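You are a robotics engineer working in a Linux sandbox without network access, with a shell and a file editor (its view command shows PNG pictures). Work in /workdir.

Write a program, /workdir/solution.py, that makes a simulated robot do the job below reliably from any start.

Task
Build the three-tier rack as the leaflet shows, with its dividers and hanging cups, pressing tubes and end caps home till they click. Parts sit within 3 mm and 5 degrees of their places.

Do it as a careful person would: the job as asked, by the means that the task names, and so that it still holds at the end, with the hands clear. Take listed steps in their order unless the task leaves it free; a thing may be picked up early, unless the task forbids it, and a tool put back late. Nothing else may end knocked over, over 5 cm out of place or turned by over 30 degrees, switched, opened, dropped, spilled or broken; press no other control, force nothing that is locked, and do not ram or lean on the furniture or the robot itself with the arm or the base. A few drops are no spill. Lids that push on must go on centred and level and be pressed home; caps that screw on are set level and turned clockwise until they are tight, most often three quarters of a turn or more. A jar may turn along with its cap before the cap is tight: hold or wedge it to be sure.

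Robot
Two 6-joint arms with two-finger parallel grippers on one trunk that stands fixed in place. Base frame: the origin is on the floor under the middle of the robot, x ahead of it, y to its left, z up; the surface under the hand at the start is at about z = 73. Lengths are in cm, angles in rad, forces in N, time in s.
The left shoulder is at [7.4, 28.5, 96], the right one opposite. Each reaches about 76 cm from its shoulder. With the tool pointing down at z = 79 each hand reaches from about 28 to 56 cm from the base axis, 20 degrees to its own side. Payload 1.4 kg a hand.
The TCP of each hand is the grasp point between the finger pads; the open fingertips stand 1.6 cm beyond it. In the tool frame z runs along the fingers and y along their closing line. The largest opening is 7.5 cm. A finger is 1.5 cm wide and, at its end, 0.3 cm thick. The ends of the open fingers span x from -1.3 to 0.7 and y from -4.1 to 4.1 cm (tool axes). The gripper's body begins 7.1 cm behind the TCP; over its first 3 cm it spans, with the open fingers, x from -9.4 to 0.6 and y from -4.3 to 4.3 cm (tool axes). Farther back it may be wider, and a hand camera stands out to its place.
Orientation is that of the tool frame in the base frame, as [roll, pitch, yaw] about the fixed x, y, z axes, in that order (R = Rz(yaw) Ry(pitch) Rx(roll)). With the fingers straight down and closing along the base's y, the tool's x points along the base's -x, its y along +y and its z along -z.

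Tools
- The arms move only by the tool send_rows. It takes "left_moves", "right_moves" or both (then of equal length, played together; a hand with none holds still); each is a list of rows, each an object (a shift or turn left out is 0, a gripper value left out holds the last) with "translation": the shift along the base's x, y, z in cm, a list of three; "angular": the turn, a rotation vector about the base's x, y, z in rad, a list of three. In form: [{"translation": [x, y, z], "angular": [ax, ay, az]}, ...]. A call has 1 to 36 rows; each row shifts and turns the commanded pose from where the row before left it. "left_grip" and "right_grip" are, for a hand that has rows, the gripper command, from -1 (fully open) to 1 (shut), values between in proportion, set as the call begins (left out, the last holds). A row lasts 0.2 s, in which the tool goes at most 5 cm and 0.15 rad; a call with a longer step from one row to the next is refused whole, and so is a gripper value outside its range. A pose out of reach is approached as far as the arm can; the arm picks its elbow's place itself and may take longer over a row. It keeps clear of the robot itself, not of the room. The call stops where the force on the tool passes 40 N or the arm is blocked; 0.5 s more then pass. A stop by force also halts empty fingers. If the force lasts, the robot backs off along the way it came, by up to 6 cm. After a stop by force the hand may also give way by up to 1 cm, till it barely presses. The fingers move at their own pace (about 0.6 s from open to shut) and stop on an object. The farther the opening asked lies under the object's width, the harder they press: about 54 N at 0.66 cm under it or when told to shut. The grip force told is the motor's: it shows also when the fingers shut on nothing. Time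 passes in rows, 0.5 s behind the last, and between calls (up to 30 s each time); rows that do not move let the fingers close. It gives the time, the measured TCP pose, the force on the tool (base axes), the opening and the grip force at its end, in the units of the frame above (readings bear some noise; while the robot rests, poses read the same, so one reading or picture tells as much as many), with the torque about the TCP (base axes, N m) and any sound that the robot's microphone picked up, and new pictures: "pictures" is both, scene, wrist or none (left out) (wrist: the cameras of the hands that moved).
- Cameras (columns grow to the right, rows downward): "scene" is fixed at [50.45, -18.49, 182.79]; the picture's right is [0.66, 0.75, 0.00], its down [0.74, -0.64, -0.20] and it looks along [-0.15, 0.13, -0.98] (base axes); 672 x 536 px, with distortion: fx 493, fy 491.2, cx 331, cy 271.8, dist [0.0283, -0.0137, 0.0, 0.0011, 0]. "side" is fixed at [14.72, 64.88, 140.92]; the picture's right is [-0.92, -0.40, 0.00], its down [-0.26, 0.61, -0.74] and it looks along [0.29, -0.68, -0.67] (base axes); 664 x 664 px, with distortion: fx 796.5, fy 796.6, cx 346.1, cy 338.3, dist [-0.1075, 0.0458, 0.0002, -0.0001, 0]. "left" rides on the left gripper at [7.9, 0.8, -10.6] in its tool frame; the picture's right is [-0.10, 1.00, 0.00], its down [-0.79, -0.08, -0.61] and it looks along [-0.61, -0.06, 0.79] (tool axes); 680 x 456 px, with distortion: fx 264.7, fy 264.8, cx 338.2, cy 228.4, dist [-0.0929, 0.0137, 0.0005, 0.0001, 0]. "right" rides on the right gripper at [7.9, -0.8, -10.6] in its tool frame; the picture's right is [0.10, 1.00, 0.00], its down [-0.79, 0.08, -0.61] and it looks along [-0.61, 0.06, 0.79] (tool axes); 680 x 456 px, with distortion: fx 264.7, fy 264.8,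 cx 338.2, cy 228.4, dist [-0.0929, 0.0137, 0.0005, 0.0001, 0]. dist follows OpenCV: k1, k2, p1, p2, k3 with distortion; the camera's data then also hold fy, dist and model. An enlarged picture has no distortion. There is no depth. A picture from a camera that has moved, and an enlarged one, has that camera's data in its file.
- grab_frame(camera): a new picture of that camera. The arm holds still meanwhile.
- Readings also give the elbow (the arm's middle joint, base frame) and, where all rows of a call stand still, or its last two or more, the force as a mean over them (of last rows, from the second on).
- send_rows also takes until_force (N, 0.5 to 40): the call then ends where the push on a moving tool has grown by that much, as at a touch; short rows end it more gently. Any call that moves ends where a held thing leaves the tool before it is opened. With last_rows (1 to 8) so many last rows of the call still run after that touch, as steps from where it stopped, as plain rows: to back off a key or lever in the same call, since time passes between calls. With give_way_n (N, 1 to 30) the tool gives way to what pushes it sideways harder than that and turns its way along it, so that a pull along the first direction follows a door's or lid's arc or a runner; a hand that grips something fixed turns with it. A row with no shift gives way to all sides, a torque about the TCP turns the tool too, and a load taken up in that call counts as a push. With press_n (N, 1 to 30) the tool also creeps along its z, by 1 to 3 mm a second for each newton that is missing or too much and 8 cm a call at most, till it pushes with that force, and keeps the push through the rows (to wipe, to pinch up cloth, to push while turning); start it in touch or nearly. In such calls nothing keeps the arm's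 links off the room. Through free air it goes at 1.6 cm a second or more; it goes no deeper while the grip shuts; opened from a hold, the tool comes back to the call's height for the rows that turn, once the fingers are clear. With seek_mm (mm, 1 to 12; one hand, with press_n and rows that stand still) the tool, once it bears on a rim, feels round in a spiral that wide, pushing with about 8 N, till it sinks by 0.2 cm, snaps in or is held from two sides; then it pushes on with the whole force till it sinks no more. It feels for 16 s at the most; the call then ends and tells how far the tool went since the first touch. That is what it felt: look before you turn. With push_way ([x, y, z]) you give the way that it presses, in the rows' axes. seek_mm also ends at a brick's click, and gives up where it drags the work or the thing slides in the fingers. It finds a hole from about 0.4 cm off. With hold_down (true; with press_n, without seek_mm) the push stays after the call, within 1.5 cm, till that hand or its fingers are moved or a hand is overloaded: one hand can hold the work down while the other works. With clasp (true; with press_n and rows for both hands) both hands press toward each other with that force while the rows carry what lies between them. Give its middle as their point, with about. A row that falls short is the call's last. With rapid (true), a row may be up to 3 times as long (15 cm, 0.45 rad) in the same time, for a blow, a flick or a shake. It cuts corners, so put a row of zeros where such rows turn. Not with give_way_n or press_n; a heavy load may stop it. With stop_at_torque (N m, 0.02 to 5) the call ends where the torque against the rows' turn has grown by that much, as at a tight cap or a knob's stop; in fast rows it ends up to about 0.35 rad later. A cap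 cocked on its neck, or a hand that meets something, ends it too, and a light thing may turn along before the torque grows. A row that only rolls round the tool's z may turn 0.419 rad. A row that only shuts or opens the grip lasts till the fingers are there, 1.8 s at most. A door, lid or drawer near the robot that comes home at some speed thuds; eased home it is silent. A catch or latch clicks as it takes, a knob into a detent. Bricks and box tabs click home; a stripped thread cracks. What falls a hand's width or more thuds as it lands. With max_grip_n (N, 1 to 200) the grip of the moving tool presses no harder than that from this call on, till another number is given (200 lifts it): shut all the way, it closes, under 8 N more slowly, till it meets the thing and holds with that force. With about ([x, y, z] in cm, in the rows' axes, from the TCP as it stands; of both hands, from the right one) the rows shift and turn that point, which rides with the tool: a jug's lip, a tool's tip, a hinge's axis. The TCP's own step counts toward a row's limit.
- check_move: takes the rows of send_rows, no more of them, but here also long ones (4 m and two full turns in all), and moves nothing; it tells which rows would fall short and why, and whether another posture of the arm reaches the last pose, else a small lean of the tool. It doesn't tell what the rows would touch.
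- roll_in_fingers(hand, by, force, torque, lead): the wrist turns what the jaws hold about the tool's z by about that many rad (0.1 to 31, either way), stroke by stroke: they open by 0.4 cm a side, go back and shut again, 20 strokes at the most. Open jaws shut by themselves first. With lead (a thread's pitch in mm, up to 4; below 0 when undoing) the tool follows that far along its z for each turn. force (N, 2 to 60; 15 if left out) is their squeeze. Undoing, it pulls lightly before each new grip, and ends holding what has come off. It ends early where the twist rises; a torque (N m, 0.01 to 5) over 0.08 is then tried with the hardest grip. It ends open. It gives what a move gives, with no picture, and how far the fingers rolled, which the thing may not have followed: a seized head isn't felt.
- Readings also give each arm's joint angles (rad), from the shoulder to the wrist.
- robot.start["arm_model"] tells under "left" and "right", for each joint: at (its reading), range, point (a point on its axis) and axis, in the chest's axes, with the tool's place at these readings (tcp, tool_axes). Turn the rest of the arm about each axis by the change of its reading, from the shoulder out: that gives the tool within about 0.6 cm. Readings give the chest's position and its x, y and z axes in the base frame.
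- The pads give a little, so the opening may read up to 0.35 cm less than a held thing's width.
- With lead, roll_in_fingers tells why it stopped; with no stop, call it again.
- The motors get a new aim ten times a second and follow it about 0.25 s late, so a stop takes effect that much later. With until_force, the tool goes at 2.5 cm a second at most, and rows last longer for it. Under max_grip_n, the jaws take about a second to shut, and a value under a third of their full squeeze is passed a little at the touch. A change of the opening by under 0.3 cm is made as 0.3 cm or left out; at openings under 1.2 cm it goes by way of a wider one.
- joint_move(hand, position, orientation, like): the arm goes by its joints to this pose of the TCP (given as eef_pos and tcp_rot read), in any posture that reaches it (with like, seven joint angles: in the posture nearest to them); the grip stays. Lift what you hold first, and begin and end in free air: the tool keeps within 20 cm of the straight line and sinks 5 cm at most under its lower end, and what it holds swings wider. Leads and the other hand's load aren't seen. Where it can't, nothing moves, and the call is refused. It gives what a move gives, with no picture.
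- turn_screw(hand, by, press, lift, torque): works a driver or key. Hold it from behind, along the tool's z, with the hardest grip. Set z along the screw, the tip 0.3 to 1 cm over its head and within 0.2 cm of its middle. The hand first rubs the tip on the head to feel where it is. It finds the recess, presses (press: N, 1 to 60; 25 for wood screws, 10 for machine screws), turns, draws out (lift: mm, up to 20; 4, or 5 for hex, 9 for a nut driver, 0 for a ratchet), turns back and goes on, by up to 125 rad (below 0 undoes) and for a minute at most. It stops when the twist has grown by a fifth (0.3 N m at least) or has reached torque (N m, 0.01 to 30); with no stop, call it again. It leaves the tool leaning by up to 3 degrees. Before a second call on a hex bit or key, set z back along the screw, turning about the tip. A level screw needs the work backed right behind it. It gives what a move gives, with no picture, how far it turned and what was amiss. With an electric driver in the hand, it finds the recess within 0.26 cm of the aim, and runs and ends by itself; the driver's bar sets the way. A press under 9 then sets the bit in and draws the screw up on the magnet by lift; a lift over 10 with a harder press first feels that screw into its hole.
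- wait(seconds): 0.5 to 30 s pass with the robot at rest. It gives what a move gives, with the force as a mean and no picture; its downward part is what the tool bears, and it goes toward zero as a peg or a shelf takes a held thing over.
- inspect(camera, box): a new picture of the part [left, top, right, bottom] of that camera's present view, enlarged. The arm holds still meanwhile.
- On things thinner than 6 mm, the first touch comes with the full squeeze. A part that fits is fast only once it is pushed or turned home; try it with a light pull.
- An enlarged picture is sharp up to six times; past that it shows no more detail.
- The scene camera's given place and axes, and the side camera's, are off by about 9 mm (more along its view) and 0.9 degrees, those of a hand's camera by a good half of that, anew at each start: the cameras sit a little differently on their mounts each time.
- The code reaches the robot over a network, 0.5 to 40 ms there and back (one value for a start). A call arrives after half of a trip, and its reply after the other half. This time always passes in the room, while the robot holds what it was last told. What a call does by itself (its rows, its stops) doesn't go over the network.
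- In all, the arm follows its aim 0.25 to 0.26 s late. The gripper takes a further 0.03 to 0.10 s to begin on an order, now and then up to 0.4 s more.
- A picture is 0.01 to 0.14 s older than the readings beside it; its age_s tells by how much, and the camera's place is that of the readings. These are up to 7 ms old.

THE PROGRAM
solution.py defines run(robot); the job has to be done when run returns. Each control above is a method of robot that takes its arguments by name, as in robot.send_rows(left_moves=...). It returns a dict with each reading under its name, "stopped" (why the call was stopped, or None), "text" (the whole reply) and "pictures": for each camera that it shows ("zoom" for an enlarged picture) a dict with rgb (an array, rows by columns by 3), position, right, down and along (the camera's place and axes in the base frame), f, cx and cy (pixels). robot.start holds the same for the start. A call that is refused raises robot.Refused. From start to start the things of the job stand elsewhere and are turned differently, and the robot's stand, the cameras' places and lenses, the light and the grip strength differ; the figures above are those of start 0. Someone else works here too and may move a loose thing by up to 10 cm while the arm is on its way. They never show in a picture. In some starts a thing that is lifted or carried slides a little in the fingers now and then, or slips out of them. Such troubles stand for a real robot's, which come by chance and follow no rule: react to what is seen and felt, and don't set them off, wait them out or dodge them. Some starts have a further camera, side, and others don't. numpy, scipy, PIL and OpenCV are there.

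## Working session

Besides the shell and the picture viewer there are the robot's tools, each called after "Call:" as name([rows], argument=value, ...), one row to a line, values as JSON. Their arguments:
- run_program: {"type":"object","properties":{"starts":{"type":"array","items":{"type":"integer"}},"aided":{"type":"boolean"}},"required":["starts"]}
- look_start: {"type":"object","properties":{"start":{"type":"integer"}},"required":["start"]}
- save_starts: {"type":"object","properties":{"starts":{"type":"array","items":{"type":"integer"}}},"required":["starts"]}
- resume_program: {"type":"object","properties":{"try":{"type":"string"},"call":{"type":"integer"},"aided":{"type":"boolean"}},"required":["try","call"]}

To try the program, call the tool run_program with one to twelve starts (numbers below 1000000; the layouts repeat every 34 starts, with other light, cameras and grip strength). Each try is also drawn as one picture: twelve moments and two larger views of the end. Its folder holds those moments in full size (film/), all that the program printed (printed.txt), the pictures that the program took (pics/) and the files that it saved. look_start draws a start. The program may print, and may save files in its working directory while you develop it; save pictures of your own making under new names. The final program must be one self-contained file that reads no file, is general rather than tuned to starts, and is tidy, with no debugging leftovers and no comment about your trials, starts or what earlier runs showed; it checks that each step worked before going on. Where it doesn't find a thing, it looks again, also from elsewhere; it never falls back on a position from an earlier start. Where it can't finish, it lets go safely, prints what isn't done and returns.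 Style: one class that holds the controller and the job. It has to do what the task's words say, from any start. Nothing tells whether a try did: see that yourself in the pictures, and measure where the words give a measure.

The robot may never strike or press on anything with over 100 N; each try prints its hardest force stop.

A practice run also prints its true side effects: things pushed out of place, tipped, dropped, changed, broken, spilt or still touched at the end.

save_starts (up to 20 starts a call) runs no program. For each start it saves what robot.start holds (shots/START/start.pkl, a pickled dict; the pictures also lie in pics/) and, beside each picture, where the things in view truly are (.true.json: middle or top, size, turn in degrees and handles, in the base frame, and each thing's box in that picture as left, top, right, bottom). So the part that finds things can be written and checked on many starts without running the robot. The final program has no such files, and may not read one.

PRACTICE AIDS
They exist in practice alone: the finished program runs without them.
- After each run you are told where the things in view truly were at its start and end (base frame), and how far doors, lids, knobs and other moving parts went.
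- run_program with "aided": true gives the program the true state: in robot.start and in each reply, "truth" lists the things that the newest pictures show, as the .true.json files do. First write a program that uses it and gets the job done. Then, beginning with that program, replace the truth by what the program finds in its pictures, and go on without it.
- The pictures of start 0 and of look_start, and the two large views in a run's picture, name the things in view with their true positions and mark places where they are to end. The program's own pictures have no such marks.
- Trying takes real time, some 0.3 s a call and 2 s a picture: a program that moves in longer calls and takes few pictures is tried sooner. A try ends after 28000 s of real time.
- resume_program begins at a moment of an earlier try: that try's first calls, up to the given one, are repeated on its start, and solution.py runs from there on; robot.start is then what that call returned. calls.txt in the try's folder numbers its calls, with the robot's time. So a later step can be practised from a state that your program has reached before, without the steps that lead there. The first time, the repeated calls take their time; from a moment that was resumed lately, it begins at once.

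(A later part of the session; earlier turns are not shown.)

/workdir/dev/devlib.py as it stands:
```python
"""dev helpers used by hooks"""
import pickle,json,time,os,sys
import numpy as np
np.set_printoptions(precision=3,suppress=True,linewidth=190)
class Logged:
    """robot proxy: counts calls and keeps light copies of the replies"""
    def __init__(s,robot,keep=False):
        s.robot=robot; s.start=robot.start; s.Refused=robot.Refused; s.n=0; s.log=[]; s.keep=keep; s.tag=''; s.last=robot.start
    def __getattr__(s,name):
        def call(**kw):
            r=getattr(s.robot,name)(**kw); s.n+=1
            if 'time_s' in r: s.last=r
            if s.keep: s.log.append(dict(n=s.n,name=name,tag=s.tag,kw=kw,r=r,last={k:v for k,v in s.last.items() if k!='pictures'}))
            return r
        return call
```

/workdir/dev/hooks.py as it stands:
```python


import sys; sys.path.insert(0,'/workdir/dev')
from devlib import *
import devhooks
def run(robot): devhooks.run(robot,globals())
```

```bash
cd /workdir && wc -l dev/src/*.py dev/*.py solution.py && cat dev/build.sh
```

```text
   258 dev/src/a_geom.py
   246 dev/src/b_vis.py
    93 dev/src/c_arm.py
   105 dev/src/d_parts.py
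   382 dev/src/e_core.py
   168 dev/src/f_find.py
   372 dev/src/g_job.py
    12 dev/brief.py
    41 dev/bundle.py
    16 dev/c1.py
    17 dev/c2.py
     6 dev/c3.py
     9 dev/c4.py
    18 dev/c5.py
    21 dev/c6.py
    71 dev/devhooks.py
    15 dev/devlib.py
    35 dev/exp1.py
    60 dev/exp2.py
    52 dev/exp3.py
    47 dev/exp4.py
    16 dev/exp5.py
    35 dev/f1.py
    11 dev/f2.py
    30 dev/f3.py
    17 dev/f4.py
    19 dev/f5.py
    30 dev/fake.py
    18 dev/g1.py
    10 dev/grid.py
    10 dev/h1.py
    34 dev/h2.py
    38 dev/h3.py
    30 dev/h4.py
     9 dev/h5.py
     6 dev/hooks.py
    18 dev/k1.py
    20 dev/k2.py
    29 dev/k3.py
    11 dev/k4.py
    36 dev/kin.py
  1624 dev/main.py
    13 dev/mont.py
    29 dev/p1.py
    29 dev/p2.py
    27 dev/p3.py
    42 dev/p4.py
    22 dev/p5.py
    32 dev/p6.py
    50 dev/rb.py
    11 dev/s1.py
    16 dev/s2.py
    16 dev/s3.py
    13 dev/showlog.py
    13 dev/sl.py
    29 dev/state.py
    13 dev/summ.py
    13 dev/summ2.py
    18 dev/t1.py
     8 dev/t2.py
     5 dev/t3.py
    15 dev/t4.py
    18 dev/t5.py
    14 dev/t6.py
    31 dev/t7.py
    44 dev/t8.py
    13 dev/t9.py
   152 dev/vis.py
  1630 solution.py
  6411 total
#!/bin/bash
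# build.sh [final]
cd /workdir; cat dev/src/*.py > dev/main.py
if [ "$1" = final ]; then cp dev/main.py solution.py; else cat dev/main.py dev/hooks.py > solution.py; fi
```

```bash
cd /workdir && cat dev/src/g_job.py
```

```text
    # ------------------------------------------------------------ choosing grasps and views

    def effort(self, arm, tools, openings, obstacles):
        """How awkward each tool pose is to come to and to leave; infinite where it can't be done."""
        poses = np.stack([tools, tools @ pose((0, 0, -BACK)), shifted(tools, BACK * UP)])
        q = inverse(arm, poses.reshape(-1, 4, 4)).reshape(3, -1, 6)
        worst = strain(arm, q).max(0)
        cost = np.where((worst < 1) & (abs(q - q[0]).max((0, 2)) < 1), 2 * worst, np.inf)
        points, opening = hand_skin(arm.side)
        for angles in q[:2]:
            good = np.flatnonzero(cost < np.inf)
            for i in np.array_split(good, len(good) // 200 + 1) if len(good) else ():
                hand = points + opening * openings[i, None, None]
                room = self.room(arm, angles[i], hand, obstacles, 0.07)
                cost[i] += np.where(room > 0, np.exp(-room.clip(0) / 0.5), np.inf)
        return cost

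    def options(self, arm, part, poses, holds, extra=()):
        """For each pose of a part and each grasp, the least effort of an arm and the tool pose for it."""
        tools = np.array(poses)[:, None] @ part.turns[:, None, None] @ holds.tools
        openings = np.broadcast_to(holds.openings, tools.shape[:3]).ravel()
        obstacles = self.obstacles(arm, part, other=False) + list(extra)
        cost = self.effort(arm, tools.reshape(-1, 4, 4), openings, obstacles).reshape(tools.shape[:3])
        best = cost.argmin(0), *np.indices(cost.shape[1:])
        return cost[best], tools[best]

    def holds(self, arm, part):
        """The grasps that an arm has or can get on a part, with their effort and their present tool poses."""
        if part.parent is arm:
            return Record(tools=inv(part.local)[None], widths=[arm.width], openings=[arm.opening], costs=np.zeros(1),
                          starts=[self.where(arm)])
        (cost,), (starts,) = self.options(arm, part, [self.where(part)], part.grasps)
        cost += part.grasps.costs + self.variety * self.rng.random(len(cost))
        fields = dict(vars(part.grasps), costs=cost, starts=starts)
        return Record(**{name: values[cost < np.inf] for name, values in fields.items()})

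    def moves(self, part, goals):
        """For each goal, the best way of taking a part there with one grasp."""
        best = [Record(cost=np.inf)] * len(goals)
        for arm in [part.parent] if part.parent.bias is not None else self.arms:
            holds = self.holds(arm, part)
            if len(holds.costs) == 0:
                continue
            costs, tools = self.options(arm, part, goals, holds)
            for k, cost in enumerate(costs + holds.costs):
                i = cost.argmin()
                if cost[i] < best[k].cost:
                    best[k] = Record(cost=cost[i], arm=arm, part=part, tool=holds.tools[i], width=holds.widths[i],
                                     opening=holds.openings[i], start=inv(self.where(part)) @ holds.starts[i],
                                     goal=tools[k, i] @ inv(holds.tools[i]))
        return best

    def taking(self, part, extra):
        """The least effort of taking a part where it is, with some more obstacles."""
        return min((self.options(arm, part, [self.where(part)], part.grasps, extra)[0] + part.grasps.costs).min()
                   for arm in self.arms)

    def onward(self, part, spots, goal, extra=()):
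        """The effort of taking a part from each spot to the goal; high if that needs a further stop."""
        best = np.full(len(spots), np.inf)
        for arm in self.arms:
            taking = self.options(arm, part, spots, part.grasps, extra)[0] + part.grasps.costs
            placing = self.options(arm, part, [goal], part.grasps, extra)[0]
            best = np.minimum(best, (taking + np.minimum(placing, 10)).min(1))
        return best

    def stopover(self, part, goal=None, extra=()):
        """A move to a free spot on the mat from which the part can go on to the goal."""
        count = 4000 // len(part.turns)
        places = self.rng.uniform(-1, 1, (2000, 3)) * (*MAT, np.pi)
        spots = np.array([pose((x, y, 0), yaw * UP) for x, y, yaw in places]) @ part.rest
        spots = spots[(abs(carried(spots, part.shape.box)[..., :2]) < np.subtract(MAT, 1)).all((1, 2))]
        spots = self.where(self.table) @ spots
        others = [(self.where(p), p.shape) for p in self.parts if p is not part] + list(extra)
        room = clearance(carried(spots, part.skin[::3]), others, 4).min(1)
        keep = np.flatnonzero(room > np.clip(room.max() - 1, 1, 2.6))[:count // 5]
        moves = self.moves(part, spots[keep]) if len(keep) else []
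        costs = np.array([move.cost for move in moves]) + (4 - room[keep]) / 2
        best = [i for i in np.argsort(costs)[:count // 20 + 20] if costs[i] < np.inf]
        costs = costs[best]
        if best and goal is not None:
            costs += self.onward(part, spots[keep[best]], goal, extra)
        if not (costs < np.inf).any():
            raise RuntimeError(f"no grasp takes the {part.name} to its place")
        return moves[best[costs.argmin()]]

    def watch(self, arm, points, busy=()):
        """Takes a hand's camera to where it sees the points, clear of the busy shapes."""
        middle, count = points.mean(0), 1200
        bearing = np.arctan2(*(middle - arm.points[0])[1::-1])
        tools = np.array([downward(yaw, tilt) @ pose(turn=(lean, 0, 0)) for yaw, tilt, lean in
                          self.rng.uniform((bearing - 1.5, -0.3, -0.3), (bearing + 1.5, 1.5, 0.3), (count, 3))])
        sight = self.rng.uniform(20, 32, (count, 1)) * (tools[:, :3, :3] @ unit(np.array([-0.35, 0, 1])))
        tools[:, :3, 3] = middle - sight - tools[:, :3, :3] @ arm.mount[:3, 3]
        tools = np.r_[[self.where(arm)], tools]
        q, obstacles = inverse(arm, tools), self.obstacles(arm) + list(busy)
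        good = np.flatnonzero(strain(arm, q) < 0.7)[:150]
        good = good[self.room(arm, q[good], self.bulk(arm), obstacles) > 2.9]
        things = self.obstacles(self.other(arm), other=False) + self.robot_shapes(self.other(arm))
        across = unit(np.cross(middle - self.where(self.other(arm).eye)[:3, 3], UP))
        scores = []
        for i in good:
            back = inv(tools[i] @ arm.eye.local)
            X = apply(back, points)
            seen = (abs(project(arm.eye.view, X) / arm.eye.view.size - 0.5) < 0.45).all(1) & (X[:, 2] > 5)
            own = tools[i], hand_shape(OPEN, arm.side)
            seen &= ~hidden(X, [(back @ T, body.solids[:8]) for T, body in [own]]
                            + [(back @ T, body.solids) for T, body in things])
            scores.append(seen.mean() + 0.25 * abs(across @ unit(middle - inv(back)[:3, 3]))
                          - norm(X.mean(0)) / 100 + 0.15 * (i == 0))
        return any(i == 0 or self.drive(arm, q[i]) for i in good[np.argsort(scores)[::-1][:3]])

    # ------------------------------------------------------------ handling

    def pick(self, move):
        """Takes the part of a move, unless it is held already."""
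        arm, part = move.arm, move.part
        if arm.load is part:
            return
        arm.opening = move.opening
        self.grip(arm, arm.opening)
        self.travel(arm, self.where(part) @ move.start @ pose((0, 0, -BACK)))
        shown = [p for p in self.parts if p is part.parent] + [part]
        for back in (2.5, 0):
            self.loosen(part, (0.1, 0.1, 0.02, 0.003, 0.003, 0.01))
            seen = self.look(arm.eye, *shown)
            if not seen[-1] and back:
                self.lose(part if seen[0] else self.root(part))
                raise RuntimeError(f"the {part.name} is not where it was")
            miss = self.glide(arm, self.where(part) @ move.start @ pose((0, 0, -back)))
            self.trim(arm)
        if norm(miss) > 0.6:
            raise RuntimeError(f"the fingers do not get to the {part.name}")
        self.grip(arm, 0)
        if not max(move.width - 0.4, 0.08) < arm.width < move.width + 0.3:
            raise RuntimeError(f"the fingers missed the {part.name}")
        self.put(part, arm, inv(move.tool), (0.25, 0.06, 0.25, 0.015, 0.04, 0.015))
        arm.load, arm.hold = part, arm.width
        self.withdraw(arm)
        self.look(arm.eye, part)

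    def release(self, arm, base):
        part, arm.load = arm.load, None
        self.attach(part, base)
        self.loosen(part, (0.1, 0.1, 0.1, 0.02, 0.02, 0.02))
        self.withdraw(arm)

    def shift(self, move):
        """Takes a part to another spot on the mat."""
        self.pick(move)
        arm, part = move.arm, move.part
        self.travel(arm, shifted(move.goal @ inv(part.local), 3 * UP))
        self.look(arm.eye, part)
        self.glide(arm, shifted(move.goal @ inv(part.local), UP))
        self.trim(arm)
        self.glide(arm, shifted(move.goal @ inv(part.local), -0.15 * UP), pace=0.3)
        self.release(arm, self.table)
        self.put(part, self.table, inv(self.where(self.table)) @ move.goal, 2 * np.array(RESTING))
        if not self.look(arm.eye, part)[0]:
            self.lose(part)
            raise RuntimeError(f"the {part.name} is not where it was put")

    def fetch(self, name, goal):
        """The best move of such a part to the goal, after turning it on the mat if need be."""
        parts = [arm.load for arm in self.arms if arm.load] or self.named(name)
        parts.sort(key=lambda part: norm(self.where(part)[:2, 3] - goal[:2, 3]))
        for _ in range(3 * bool(parts)):
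            for part in parts:
                move, = self.moves(part, [goal])
                if move.cost < np.inf:
                    return move
            self.shift(self.stopover(parts[0], goal))
        raise RuntimeError(f"no grasp takes the {name} to its place" if parts else f"no {name} is to be found")

    def seated(self, arm, base, seat, way=np.eye(4)):
        """The tool pose at which the load is in its seat, or at a pose on its way there."""
        return self.where(base) @ seat @ way @ inv(arm.load.local)

    def approach(self, arm, base, seat):
        """Brings the load over its seat, and the other hand's camera to where it sees both."""
        part, other = arm.load, self.other(arm)
        self.travel(arm, shifted(self.seated(arm, base, seat, part.way[0]), 1.8 * UP))
        lowest = part.skin[part.skin[:, 2] < part.skin[:, 2].min() + 2.5]
        points = apply(self.where(base) @ seat @ part.way[0], lowest[self.rng.permutation(len(lowest))[:40]])
        tools = self.seated(arm, base, seat) @ raised(0, -BACK)
        self.grip(other, OPEN)
        self.watch(other, points, [body for q in inverse(arm, tools) for body in self.robot_shapes(arm, q)])

    def line_up(self, arm, base, seat):
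        """Looks at the load and its seat from two sides, and moves till the one is over the other."""
        part = arm.load
        mates = [p for p in self.parts if p is base or p.parent is base and p.name.endswith("tube")]
        self.loosen(self.base, (0.1, 0.1, 0, 0, 0, 0.01))
        for _ in range(4):
            seen = np.any([self.look(each.eye, *mates, part) for each in (arm, self.other(arm))], 0)
            if not seen[:-1].any():
                self.lose(self.base)
                raise RuntimeError("the rack is not where it was")
            if not seen[-1]:
                raise RuntimeError(f"the {part.name} does not show in the fingers")
            T = self.seated(arm, base, seat, part.way[0])
            if norm(gap(T, self.where(arm))[0] * (1, 1, 0.5)) < 0.25:
                return
            if self.glide(arm, T, pace=0.6)[2] > 0.9:
                raise RuntimeError(f"something is in the {part.name}'s way")
            self.trim(arm)

    def press(self, arm, base, seat, aside):
        """Leads the load into its seat, aiming a little aside, and presses; tells whether it is home."""
        part, point = arm.load, (self.where(base) @ seat)[:3, 3]
        for way in part.way[1:]:
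            miss = self.glide(arm, shifted(self.seated(arm, base, seat, way), aside), pace=0.3)
            if miss[2] > 0.7 and way is not part.way[-1]:
                return False
        arm.sag = np.zeros(6)
        down = unit(0.08 * unit((self.where(base)[:3, 3] - point) * (1, 1, 0)) * (part.force > 0) - UP)
        home = self.seated(arm, base, seat)
        height = max(gap(home, self.where(arm))[0][2], 0)
        for force in np.arange(3, part.force + 4, 2.5):
            self.push(arm, shifted(home, height * UP), point, force * down)
            height = max(gap(home, self.where(arm))[0][2], 0)
            if self.clicked or height > 0.8 and force > 5:
                break
        self.push(arm, shifted(home, height * UP), point, 0 * UP)
        return self.clicked if part.force else height < 0.5

    def insert(self, arm, base, seat):
        """Sets the load into its seat, in up to three goes, and lets go of it."""
        part = arm.load
        self.approach(arm, base, seat)
        for spread in (0, 0.06, 0.12):
            self.line_up(arm, base, seat)
            self.clicked = False
            try:
                home = self.press(arm, base, seat, spread * self.rng.normal(size=3) * (1, 1, 0))
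            except RuntimeError:
                if not (part.force and self.clicked):
                    raise
                home = True
            if home:
                part.done = part.force > 0
                return self.release(arm, base)
            self.note("AGAIN", part.name)
            self.glide(arm, self.seated(arm, base, seat, part.way[0]), pace=0.6)
            self.trim(arm)
            self.loosen(part, 0.3 * np.array(SLIPPED))
        raise RuntimeError(f"the {part.name} does not go in")

    def check(self, part, seat, arm):
        """Makes sure by sight that a part sits in its seat."""
        for again in range(3):
            if again:
                self.watch(self.arms[again - 1], apply(self.where(part), part.skin[::5]))
            if any([self.look(each.eye, part.parent, part)[1] for each in (arm, self.other(arm))]):
                shift, turn = gap(seat, part.local)
                self.note("seated", part.name, shift, turn)
                part.done = norm(shift) < 0.25 and norm(turn) < 4 * DEG
                if part.done:
                    return
                if again:
                    raise RuntimeError(f"the {part.name} does not sit in its place")
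        part.done = False
        self.lose(part)
        raise RuntimeError(f"the {part.name} has left its place")

    def install(self, name, base, seat):
        """Brings a part of that name into a seat of the base, unless one has clicked in there."""
        for part in self.family(base)[1:]:
            if part.parent is base and part.done and norm(gap(seat, part.local)[0]) < 1:
                return part
        move = self.fetch(name, self.where(base) @ seat)
        arm, part, seat = move.arm, move.part, inv(self.where(base)) @ move.goal
        self.pick(move)
        self.insert(arm, base, seat)
        if not part.done:
            self.check(part, seat, arm)
        self.put(part, base, seat, SEATED)
        return part

    def recover(self):
        """Gets the hands clear, and looks for what is missing."""
        for arm in self.arms:
            if arm.load and arm.width < arm.hold / 2:
                self.lose(arm.load)
                arm.load = None
            if self.room(arm, (arm.q + arm.bias)[None], self.bulk(arm), self.obstacles(arm))[0] < 1.5:
                self.withdraw(arm)
        self.search_everywhere()

    def attempt(self, step, *args):
        """Runs a step; after trouble it recovers and tries again."""
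        for count in range(5):
            self.variety = 0.5 * count
            try:
                if count:
                    self.recover()
                if self.base not in self.missing or not self.base.done:
                    return step(*args)
            except RuntimeError as error:
                self.note("TROUBLE", error)
                self.trouble = error
        raise self.trouble

    # ------------------------------------------------------------ the job

    def named(self, name):
        return [part for part in self.parts if part.name == name and not part.done]

    def choose_site(self):
        """Where on the mat's near side the rack stands free and both arms reach its top."""
        mat = self.where(self.table)
        sites = np.array([pose((max(mat[0, 3] - MAT[0] + 7.5, 34), y, mat[2, 3]), np.pi / 2 * UP)
                          for y in mat[1, 3] + np.arange(-30, 30)])
        others = [(self.where(part), part.shape) for part in self.parts if part.name not in ("cream tray", "cup")]
        room = clearance(carried(sites, self.base.skin[::3]), others, 5).min(1)
        return sites[(abs(sites[:, 1, 3] + 1) + 2 * np.exp(3 - room)).argmin()]

    def lay_base(self):
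        """Sets the base on its site, after clearing away loose parts that the rack would hem in."""
        site = self.choose_site()
        rack = [fence(site, (-10.2, -5.5, 0), (10.2, 5.5, 3 * TRAY_HEIGHT + 17.5))]
        top = site @ pose((0, 0, 2 * TRAY_HEIGHT + 17.5))
        goals = {"cup": top @ HOOKS[0], "cap": top @ pose((*SOCKETS[-1], TRAY_HEIGHT))}
        for arm in self.arms:
            if arm.load:
                self.shift(self.stopover(arm.load, extra=rack * (arm.load is not self.base)))
        for part in self.named("cup") + [cap for cap in self.named("cap") if cap.parent is self.table]:
            free, hemmed = (self.taking(part, extra) for extra in ([], rack))
            if clearance(apply(self.where(part), part.skin), rack).min() < 2.5 or hemmed > free + 0.3:
                self.shift(self.stopover(part, goals[part.name], rack))
        self.shift(self.fetch("cream tray", site))
        self.base.done = True

    def build(self):
        """The leaflet's steps in their order."""
        self.attempt(self.survey)
        self.attempt(self.lay_base)
        base = self.base
        for ribs, post, length, tray in (((-2.7, 2.7), "white tube", 10, "green tray"),
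                                         ([0], "blue tube", 7.5, "pink tray"), ([0], "cap", 0, None)):
            for x in ribs:
                self.attempt(self.install, "divider", base, pose((x, 0, TRAY_FLOOR)))
            reach = self.arms[post != "white tube"].points[0]
            for x, y in sorted(SOCKETS, key=lambda s: -norm(apply(self.where(base), (*s, 0)) - reach)):
                self.attempt(self.install, post, base, pose((x, y, TRAY_HEIGHT)))
            if tray:
                base = self.attempt(self.install, tray, base, pose((0, 0, TRAY_HEIGHT + length)))
        near = pose(turn=np.pi * UP * (self.where(base)[0, 1] > 0))
        for hook in HOOKS:
            self.attempt(self.install, "cup", base, near @ hook)

    def finish(self):
        """Lays down what a hand still holds, and takes both hands aside."""
        for arm in self.arms:
            with suppress(RuntimeError, self.robot.Refused):
                if arm.load:
                    self.shift(self.stopover(arm.load))
                self.park(arm)

    def run(self):
        try:
            self.build()
        except (RuntimeError, self.robot.Refused) as error:
            undone = ", ".join(part.name for part in self.nodes if not getattr(part, "done", True)
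                               and not part.name.endswith("holder"))
            print(f"Stopped, as {error}. Not in place: {undone}.")
        self.finish()


def run(robot):
    RackBuilder(robot).run()
```

```bash
cd /workdir && dev/build.sh && cat dev/hooks.py dev/devhooks.py
```

```text
import sys; sys.path.insert(0,'/workdir/dev')
from devlib import *
import devhooks
def run(robot): devhooks.run(robot,globals())
"""dev: logging subclass and truth-based start"""
import os,json,time,pickle,traceback,numpy as np,cv2
from devlib import Logged
def run(robot,G):
    globals().update({k:v for k,v in G.items() if not k.startswith('__') and k!='run'})
    R=Logged(robot); fr=open('fric.txt','w',buffering=1); out=open('log.txt','w',buffering=1); FAKE=type(robot).__name__=='Fake'; os.makedirs('ov',exist_ok=True)
    def L(*a): print('%4d %5.0f'%(R.n,R.last['time_s']),*[np.round(x,3) if isinstance(x,(float,np.ndarray)) else x for x in a],file=out)
    class Dev(RackBuilder):
        def note(s,*a): L(*a)
        def fit(s,view,part,*a,**k):
            f=super().fit(view,part,*a,**k)
            if f is None: L('   fit',view.eye.name,part.name,None); return f
            x=twist(inv(s.relative(part,view.eye)[0])@f.T)
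            L('   fit'+'W'*bool(a),view.eye.name,part.name,'n',len(f.found),'q %.2f s %.1f blur %.1f'%(f.quality,f.surprise,f.blur),x)
            if not hasattr(view,'ov'): view.ov=(255*(view.rgb[...,::-1]/255.)**.75).astype(np.uint8)
            for p,ok in zip(project(view,apply(f.T,f.line.points)),f.found): cv2.circle(view.ov,tuple(np.round(p*8).astype(int)),6,(0,255,0) if ok else (0,0,255),-1,cv2.LINE_AA,3)
            cv2.imwrite('ov/%04d.jpg'%R.n,view.ov,[1,80]); return f
        def look(s,eye,*parts,**k):
            return [True]*len(parts) if FAKE else super().look(eye,*parts,**k)
        def glide(s,arm,*p,**k):
            a0=arm.aim.copy(); m=super().glide(arm,*p,**k); print(json.dumps([arm.name,bool(arm.load) and arm.load.name,(arm.aim-a0).tolist(),(arm.aim-arm.q).tolist(),arm.q.tolist()]),file=fr); L('  glide',arm.name,'miss',m,'F',np.round(s.reading[arm.name+'_wrist_force']),'dq',np.round(1e3*(arm.aim-arm.q))); return m
        def push(s,arm,T,point,force):
            super().push(arm,T,point,force); r=s.reading
            L('  push',norm(force),'at',gap(T,s.where(arm))[0],'z',s.where(arm)[2,3],'F',np.round(r[arm.name+'_wrist_force']),{k:r[k] for k in r if k not in robot.start and 'mean' not in k and 'allow' not in k})
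        def grip(s,arm,w):
            super().grip(arm,w)
            if FAKE and w==0: robot.w[arm.name]=arm.width=s.want
            L('  grip',arm.name,w,'->',arm.width,s.reading[arm.name+'_gripper_force'])
        def pick(s,m):
            T=s.where(m.part)@m.start; s.want=m.width; L('PICK',m.part.name,m.arm.name,T[:3,3],'z',T[:3,2],'strain',float(strain(m.arm,inverse(m.arm,T))),'cost',m.cost,'w',m.width,'to',twist(m.goal)); super().pick(m)
        def insert(s,arm,base,seat):
            T=s.where(base)@seat@inv(arm.load.local); L('INSERT',arm.load.name,arm.name,T[:3,3],'z',T[:3,2],'strain',float(strain(arm,inverse(arm,T)))); super().insert(arm,base,seat)
        def send(s,arm,*a,**k):
            try: super().send(arm,*a,**k)
            finally:
                t=s.reading['text']
                for l in t.split('\n'):
                    if not l.startswith(('time_s','left','right','chest')) and l: L('  TEXT',l[:200])
        def route(s,arm,goal):
            r=super().route(arm,goal)
            if r is None:
                ends=np.array([arm.q+arm.bias,goal]); ob=s.obstacles(arm); names=[p.name for p in s.parts+[s.table] if p.parent is not arm]+['deck']+['fence']*len(s.fences)+['arm']*4
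                rs=np.array([s.room(arm,ends,s.bulk(arm),[o]) for o in ob]); L('  NOROUTE',arm.name,[(names[i],round(float(rs[i,k]),2)) for k,i in enumerate(rs.argmin(0))],ends[0].round(1),ends[1].round(1),strain(arm,ends))
            return r
        def press(s,*a):
            r=super().press(*a); return True if FAKE else r
        def survey(s):
            if not FAKE:
                super().survey(); L('SURVEY missing',[p.name for p in s.missing]); pickle.dump([(p.name,s.where(p),p.parent and p.parent.name) for p in s.parts+[s.table]],open('survey.pkl','wb')); return
            n=int(os.getcwd().split('start')[-1].split('_')[0]); rng=np.random.default_rng(n); n%=34
            for a in s.arms[::-1]: s.park(a)
            things=json.load(open(f'/workdir/shots/{n}/pics/000_scene.true.json'))['things']
            w=np.array([t['centre'] for t in things if 'white' in t['name']]); yaw=[t['yaw'] for t in things if 'white' in t['name']][0]
            W=pose((*w.mean(0)[:2],TABLE),(np.radians(yaw+90))*UP); s.put(s.table,None,W@pose((-14,-28,0)),np.zeros(6))
            s.fences=[fence(pose((MAT[0]+.5,0,0),(0,30*DEG,0)),(0,-70,0),(20,70,31)),fence(np.eye(4),(-16,MAT[1]+4,0),(34,90,10))]
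            def new(name,parent,T):
                p=[p for p in s.missing if p.name==name][0]; s.put(p,parent,inv(s.where(parent))@T,IN_HOLDER); s.found(p); return p
            for t in things:
                k=t['name'].split(); name=k[0]+' tray' if k[1]=='rack' else 'cup' if k[-1]=='cup' else None
                if name: new(name,s.table,pose((*t['centre'][:2],TABLE),np.radians(t['yaw'])*UP)@pose(-s.kit[name][2]['shape'].centre*(1,1,0)))
            for name,h,off in (('divider','divider holder',(-10.5,0,0)),('white tube','holder',(0,0,0)),('blue tube','holder',(0,-58,0)),('cap','holder',(-10.5,-58,0))):
                H=new(h,s.table,W@pose(off))
                for k,slot in enumerate(H.slots):
                    while name=='cap' and k in(0,3):
                        T=s.where(H)@pose((rng.uniform(-5,5),np.sign(k-1)*rng.uniform(9,14),0),rng.uniform(0,7)*UP)@s.kit[name][2]['rest']
                        if clearance(apply(T,s.kit[name][2]['skin']),[(s.where(p),p.shape) for p in s.parts]).min()>.15: new(name,s.table,T); L('lying',twist(inv(s.where(H))@T)); break
                    else: new(name,H,s.where(H)@slot)
    try: Dev(R).run()
    except Exception as e:
        L(traceback.format_exc()); print('ERR',str(e)[:100])
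    L('cpu',time.process_time())
```

Call:
run_program(starts=[0,1,3,4,7,8])

```text
start 0: the program ran to its end; ended at 1057 s after 672 calls; force stops 0; side effects: none; picture: runs/018_start0/film.png
truly, at the start (base frame, cm): cream rack tray middle [40.4, -12.4, 75.4], turned -42.0 degrees; green rack tray middle [24.6, 18.8, 75.4], turned 71.0 degrees; pink rack tray middle [27.0, -38.8, 75.4], turned 88.0 degrees; yellow tray divider middle [40.5, 29.9, 76.2], turned -90.0 degrees; yellow tray divider middle [40.5, 25.3, 76.2], turned -90.0 degrees; yellow tray divider middle [40.5, 20.7, 76.2], turned -90.0 degrees; yellow tray divider middle [40.5, 16.1, 76.2], turned -90.0 degrees; purple hanging cup middle [23.9, -1.9, 76.0], turned -170.0 degrees; purple hanging cup middle [18.7, -14.0, 76.0], turned -1.0 degrees; long white tube middle [51.0, 29.9, 80.2], turned -90.0 degrees; long white tube middle [51.0, 25.3, 80.2], turned -90.0 degrees; long white tube middle [51.0, 20.7, 80.2], turned -90.0 degrees; long white tube middle [51.0, 16.1, 80.2], turned -90.0 degrees; short blue tube middle [51.0, -28.1, 79.0], turned -90.0 degrees; short blue tube middle [51.0, -32.7, 79.0], turned -90.0 degrees; short blue tube middle [51.0, -37.3, 79.0], turned -90.0 degrees
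truly, at the end (base frame, cm): cream rack tray middle [33.8, -5.0, 75.4], turned -89.0 degrees; green rack tray middle [33.8, -5.0, 89.0], turned 90.0 degrees; pink rack tray middle [33.8, -5.0, 100.1], turned -90.0 degrees; yellow tray divider middle [33.8, -5.1, 100.7], turned -90.0 degrees; yellow tray divider middle [33.8, -5.0, 89.6], turned -89.0 degrees; yellow tray divider middle [33.8, -2.4, 76.0], turned -90.0 degrees; yellow tray divider middle [33.8, -7.8, 76.0], turned -90.0 degrees; purple hanging cup middle [26.9, -1.2, 99.7], turned -90.0 degrees; purple hanging cup middle [26.9, -8.8, 99.7], turned -90.0 degrees; long white tube middle [29.7, 3.9, 82.1], turned 151.0 degrees; long white tube middle [37.7, 3.9, 82.1], turned -120.0 degrees; long white tube middle [29.8, -14.0, 82.1], turned -103.0 degrees; long white tube middle [37.8, -14.0, 82.1], turned 151.0 degrees; short blue tube middle [37.7, 3.9, 94.4], turned 16.0 degrees; short blue tube middle [29.7, 3.9, 94.4], turned 15.0 degrees; short blue tube middle [37.8, -14.0, 94.4], turned -30.0 degrees

start 1: the program ran to its end; ended at 320 s after 246 calls; force stops 0; side effects: rack divider2 is still touched; picture: runs/018_start1/film.png
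truly, at the start (base frame, cm): cream rack tray middle [46.5, 3.0, 75.4], turned 78.0 degrees; green rack tray middle [26.5, 28.0, 75.4], turned -90.0 degrees; pink rack tray middle [27.8, -25.1, 75.4], turned -66.0 degrees; yellow tray divider middle [40.5, 34.9, 76.2], turned -90.0 degrees; yellow tray divider middle [40.5, 30.3, 76.2], turned -90.0 degrees; yellow tray divider middle [40.5, 25.7, 76.2], turned -90.0 degrees; yellow tray divider middle [40.5, 21.1, 76.2], turned -90.0 degrees; purple hanging cup middle [26.3, 11.5, 76.0], turned -85.0 degrees; purple hanging cup middle [29.8, -0.3, 76.0], turned 84.0 degrees; long white tube middle [51.0, 34.9, 80.2], turned -90.0 degrees; long white tube middle [51.0, 30.3, 80.2], turned -90.0 degrees; long white tube middle [51.0, 25.7, 80.2], turned -90.0 degrees; long white tube middle [51.0, 21.1, 80.2], turned -90.0 degrees; short blue tube middle [51.0, -23.1, 79.0], turned -90.0 degrees; short blue tube middle [51.0, -27.7, 79.0], turned -90.0 degrees; short blue tube middle [51.0, -32.3, 79.0], turned -90.0 degrees
truly, at the end (base frame, cm): cream rack tray middle [32.8, 1.0, 75.4], turned 93.0 degrees; green rack tray middle [26.5, 28.0, 75.4], turned -90.0 degrees; pink rack tray middle [27.8, -25.1, 75.4], turned -66.0 degrees; yellow tray divider middle [40.5, 35.0, 76.2], turned -90.0 degrees; yellow tray divider middle [40.5, 30.4, 76.2], turned -90.0 degrees; yellow tray divider middle [32.6, 3.7, 80.5], turned -84.0 degrees; yellow tray divider middle [32.9, -1.7, 76.0], turned -88.0 degrees; purple hanging cup middle [49.2, -13.9, 76.0], turned -59.0 degrees; purple hanging cup middle [36.7, -14.9, 76.0], turned -171.0 degrees; long white tube middle [51.0, 34.9, 80.2], turned -90.0 degrees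; long white tube middle [51.0, 30.3, 80.2], turned -90.0 degrees; long white tube middle [51.0, 25.7, 80.2], turned -90.0 degrees; long white tube middle [51.0, 21.1, 80.2], turned -90.0 degrees; short blue tube middle [51.0, -23.1, 79.0], turned -90.0 degrees; short blue tube middle [51.0, -27.7, 79.0], turned -90.0 degrees; short blue tube middle [51.0, -32.3, 79.0], turned -90.0 degrees
Stopped, as the divider does not go in. Not in place: green tray, pink tray, cup, cup, divider, divider, divider, blue tube, blue tube, blue tube, blue tube, white tube, white tube, white tube, white tube, cap, cap, cap, cap.

start 3: the program ran to its end; ended at 1047 s after 696 calls; force stops 0; side effects: none; picture: runs/018_start3/film.png
truly, at the start (base frame, cm): cream rack tray middle [46.3, 12.9, 75.4], turned 123.0 degrees; green rack tray middle [36.5, 37.3, 75.4], turned -89.0 degrees; pink rack tray middle [37.1, -20.7, 75.4], turned -89.0 degrees; yellow tray divider middle [50.5, 44.4, 76.2], turned -89.0 degrees; yellow tray divider middle [50.5, 39.8, 76.2], turned -89.0 degrees; yellow tray divider middle [50.5, 35.2, 76.2], turned -89.0 degrees; yellow tray divider middle [50.6, 30.6, 76.2], turned -89.0 degrees; purple hanging cup middle [31.0, 17.8, 76.0], turned 77.0 degrees; purple hanging cup middle [33.2, -5.9, 76.0], turned 93.0 degrees; long white tube middle [60.9, 44.5, 80.2], turned -89.0 degrees; long white tube middle [61.0, 39.9, 80.2], turned -89.0 degrees; long white tube middle [61.0, 35.3, 80.2], turned -89.0 degrees; long white tube middle [61.1, 30.7, 80.2], turned -89.0 degrees; short blue tube middle [61.5, -13.5, 79.0], turned -89.0 degrees; short blue tube middle [61.6, -18.1, 79.0], turned -89.0 degrees; short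 blue tube middle [61.6, -22.7, 79.0], turned -89.0 degrees
truly, at the end (base frame, cm): cream rack tray middle [35.8, 4.2, 75.4], turned 91.0 degrees; green rack tray middle [35.8, 4.2, 89.0], turned -89.0 degrees; pink rack tray middle [35.8, 4.2, 100.1], turned -89.0 degrees; yellow tray divider middle [35.9, 4.2, 100.7], turned -89.0 degrees; yellow tray divider middle [35.8, 4.2, 89.6], turned -89.0 degrees; yellow tray divider middle [35.7, 6.9, 76.0], turned -90.0 degrees; yellow tray divider middle [35.7, 1.5, 76.0], turned -90.0 degrees; purple hanging cup middle [28.9, 8.2, 99.7], turned -89.0 degrees; purple hanging cup middle [29.0, -0.1, 99.7], turned -89.0 degrees; long white tube middle [31.7, 13.1, 82.1], turned -179.0 degrees; long white tube middle [39.7, 13.2, 82.1], turned 151.0 degrees; long white tube middle [31.8, -4.8, 82.1], turned 122.0 degrees; long white tube middle [39.8, -4.7, 82.1], turned 151.0 degrees; short blue tube middle [39.7, 13.2, 94.4], turned -44.0 degrees; short blue tube middle [31.7, 13.1, 94.4], turned 32.0 degrees; short blue tube middle [39.9, -4.7, 94.4], turned -59.0 degrees

start 4: the program ran to its end; ended at 280 s after 200 calls; force stops 0; side effects: rack divider2 is still touched; picture: runs/018_start4/film.png
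truly, at the start (base frame, cm): cream rack tray middle [42.9, 1.6, 75.4], turned -157.0 degrees; green rack tray middle [26.5, 23.0, 75.4], turned -90.0 degrees; pink rack tray middle [28.0, -36.6, 75.4], turned 77.0 degrees; yellow tray divider middle [40.5, 29.9, 76.2], turned -90.0 degrees; yellow tray divider middle [40.5, 25.3, 76.2], turned -90.0 degrees; yellow tray divider middle [40.5, 20.7, 76.2], turned -90.0 degrees; yellow tray divider middle [40.5, 16.1, 76.2], turned -90.0 degrees; purple hanging cup middle [23.6, 3.5, 76.0], turned 170.0 degrees; purple hanging cup middle [50.9, -16.0, 76.0], turned -21.0 degrees; long white tube middle [51.0, 29.9, 80.2], turned -90.0 degrees; long white tube middle [51.0, 25.3, 80.2], turned -90.0 degrees; long white tube middle [51.0, 20.7, 80.2], turned -90.0 degrees; long white tube middle [51.0, 16.1, 80.2], turned -90.0 degrees; short blue tube middle [51.0, -28.1, 79.0], turned -90.0 degrees; short blue tube middle [51.0, -32.7, 79.0], turned -90.0 degrees; short blue tube middle [51.0, -37.3, 79.0], turned -90.0 degrees
truly, at the end (base frame, cm): cream rack tray middle [17.4, 61.3, 98.6], turned -25.0 degrees; green rack tray middle [26.5, 23.0, 75.4], turned -90.0 degrees; pink rack tray middle [28.0, -36.6, 75.4], turned 77.0 degrees; yellow tray divider middle [40.5, 29.9, 76.2], turned -90.0 degrees; yellow tray divider middle [40.5, 25.3, 76.2], turned -90.0 degrees; yellow tray divider middle [19.6, 60.0, 100.4], turned -25.0 degrees; yellow tray divider middle [14.8, 62.4, 98.9], turned -25.0 degrees; purple hanging cup middle [41.4, -18.0, 76.0], turned 2.0 degrees; purple hanging cup middle [50.9, -16.0, 76.0], turned -21.0 degrees; long white tube middle [51.0, 29.9, 80.2], turned -90.0 degrees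; long white tube middle [51.0, 25.3, 80.2], turned -90.0 degrees; long white tube middle [51.0, 20.7, 80.2], turned -90.0 degrees; long white tube middle [51.0, 16.1, 80.2], turned -90.0 degrees; short blue tube middle [51.0, -28.1, 79.0], turned -90.0 degrees; short blue tube middle [51.0, -32.7, 79.0], turned -90.0 degrees; short blue tube middle [51.0, -37.3, 79.0], turned -90.0 degrees
Stopped, as the rack is not where it was. Not in place: green tray, pink tray, cup, cup, divider, divider, divider, blue tube, blue tube, blue tube, blue tube, white tube, white tube, white tube, white tube, cap, cap, cap, cap.

start 7: the program ran to its end; ended at 1078 s after 659 calls; force stops 0; side effects: none; picture: runs/018_start7/film.png
truly, at the start (base frame, cm): cream rack tray middle [50.8, 0.0, 75.4], turned -98.0 degrees; green rack tray middle [32.0, 28.4, 75.4], turned -90.0 degrees; pink rack tray middle [31.7, -36.8, 75.4], turned -78.0 degrees; yellow tray divider middle [46.0, 35.2, 76.2], turned -90.0 degrees; yellow tray divider middle [46.0, 30.6, 76.2], turned -90.0 degrees; yellow tray divider middle [46.0, 26.0, 76.2], turned -90.0 degrees; yellow tray divider middle [45.9, 21.4, 76.2], turned -90.0 degrees; purple hanging cup middle [25.9, 4.1, 76.0], turned -170.0 degrees; purple hanging cup middle [28.3, -11.1, 76.0], turned 112.0 degrees; long white tube middle [56.5, 35.1, 80.2], turned -90.0 degrees; long white tube middle [56.5, 30.5, 80.2], turned -90.0 degrees; long white tube middle [56.5, 25.9, 80.2], turned -90.0 degrees; long white tube middle [56.4, 21.3, 80.2], turned -90.0 degrees; short blue tube middle [56.1, -22.9, 79.0], turned -90.0 degrees; short blue tube middle [56.1, -27.5, 79.0], turned -90.0 degrees; short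 blue tube middle [56.1, -32.1, 79.0], turned -90.0 degrees
truly, at the end (base frame, cm): cream rack tray middle [34.3, -0.9, 75.4], turned -90.0 degrees; green rack tray middle [34.3, -0.9, 89.0], turned -90.0 degrees; pink rack tray middle [34.3, -0.9, 100.1], turned -90.0 degrees; yellow tray divider middle [34.4, -0.9, 100.7], turned -90.0 degrees; yellow tray divider middle [34.3, -0.9, 89.6], turned -90.0 degrees; yellow tray divider middle [34.3, -3.6, 76.0], turned -90.0 degrees; yellow tray divider middle [34.4, 1.8, 76.0], turned -91.0 degrees; purple hanging cup middle [27.4, -5.0, 99.7], turned -90.0 degrees; purple hanging cup middle [27.5, 3.1, 99.7], turned -90.0 degrees; long white tube middle [30.3, 8.0, 82.1], turned 180.0 degrees; long white tube middle [38.3, 8.0, 82.1], turned 120.0 degrees; long white tube middle [30.2, -9.9, 82.1], turned 119.0 degrees; long white tube middle [38.3, -9.9, 82.1], turned 135.0 degrees; short blue tube middle [38.3, 8.0, 94.4], turned 14.0 degrees; short blue tube middle [30.3, 8.0, 94.4], turned -1.0 degrees; short blue tube middle [38.2, -9.9, 94.4], turned -15.0 degrees

start 8: the program ran to its end; ended at 515 s after 315 calls; force stops 0; side effects: none; picture: runs/018_start8/film.png
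truly, at the start (base frame, cm): cream rack tray middle [44.9, 4.9, 75.4], turned -90.0 degrees; green rack tray middle [30.1, 36.4, 75.4], turned 76.0 degrees; pink rack tray middle [30.3, -29.3, 75.4], turned 85.0 degrees; yellow tray divider middle [45.4, 40.8, 76.2], turned -90.0 degrees; yellow tray divider middle [45.4, 36.2, 76.2], turned -90.0 degrees; yellow tray divider middle [45.4, 31.6, 76.2], turned -90.0 degrees; yellow tray divider middle [45.4, 27.0, 76.2], turned -90.0 degrees; purple hanging cup middle [31.9, 13.8, 76.0], turned 75.0 degrees; purple hanging cup middle [25.3, -2.3, 76.0], turned -15.0 degrees; long white tube middle [55.9, 40.8, 80.2], turned -90.0 degrees; long white tube middle [55.9, 36.2, 80.2], turned -90.0 degrees; long white tube middle [55.9, 31.6, 80.2], turned -90.0 degrees; long white tube middle [55.9, 27.0, 80.2], turned -90.0 degrees; short blue tube middle [55.9, -17.2, 79.0], turned -90.0 degrees; short blue tube middle [55.9, -21.8, 79.0], turned -90.0 degrees; short blue tube middle [55.9, -26.4, 79.0], turned -90.0 degrees
truly, at the end (base frame, cm): cream rack tray middle [34.3, -0.3, 75.4], turned -90.0 degrees; green rack tray middle [34.3, -0.3, 89.0], turned 90.0 degrees; pink rack tray middle [30.3, -29.3, 75.4], turned 85.0 degrees; yellow tray divider middle [45.4, 40.9, 76.2], turned -90.0 degrees; yellow tray divider middle [34.3, -0.4, 89.6], turned -89.0 degrees; yellow tray divider middle [34.3, -3.1, 76.0], turned -90.0 degrees; yellow tray divider middle [34.3, 2.4, 76.0], turned -90.0 degrees; purple hanging cup middle [29.7, 18.9, 76.0], turned -83.0 degrees; purple hanging cup middle [37.8, 21.4, 76.0], turned 38.0 degrees; long white tube middle [30.2, 8.6, 82.1], turned -180.0 degrees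; long white tube middle [38.2, 8.6, 82.1], turned 120.0 degrees; long white tube middle [30.3, -9.3, 82.1], turned 121.0 degrees; long white tube middle [38.3, -9.3, 82.1], turned 120.0 degrees; short blue tube middle [55.9, -17.2, 79.0], turned -90.0 degrees; short blue tube middle [55.9, -21.8, 79.0], turned -90.0 degrees; short blue tube middle [55.9, -26.4, 79.0], turned -90.0 degrees
Stopped, as the fingers do not get to the blue tube. Not in place: pink tray, cup, cup, divider, blue tube, blue tube, blue tube, blue tube, cap, cap, cap, cap.
```

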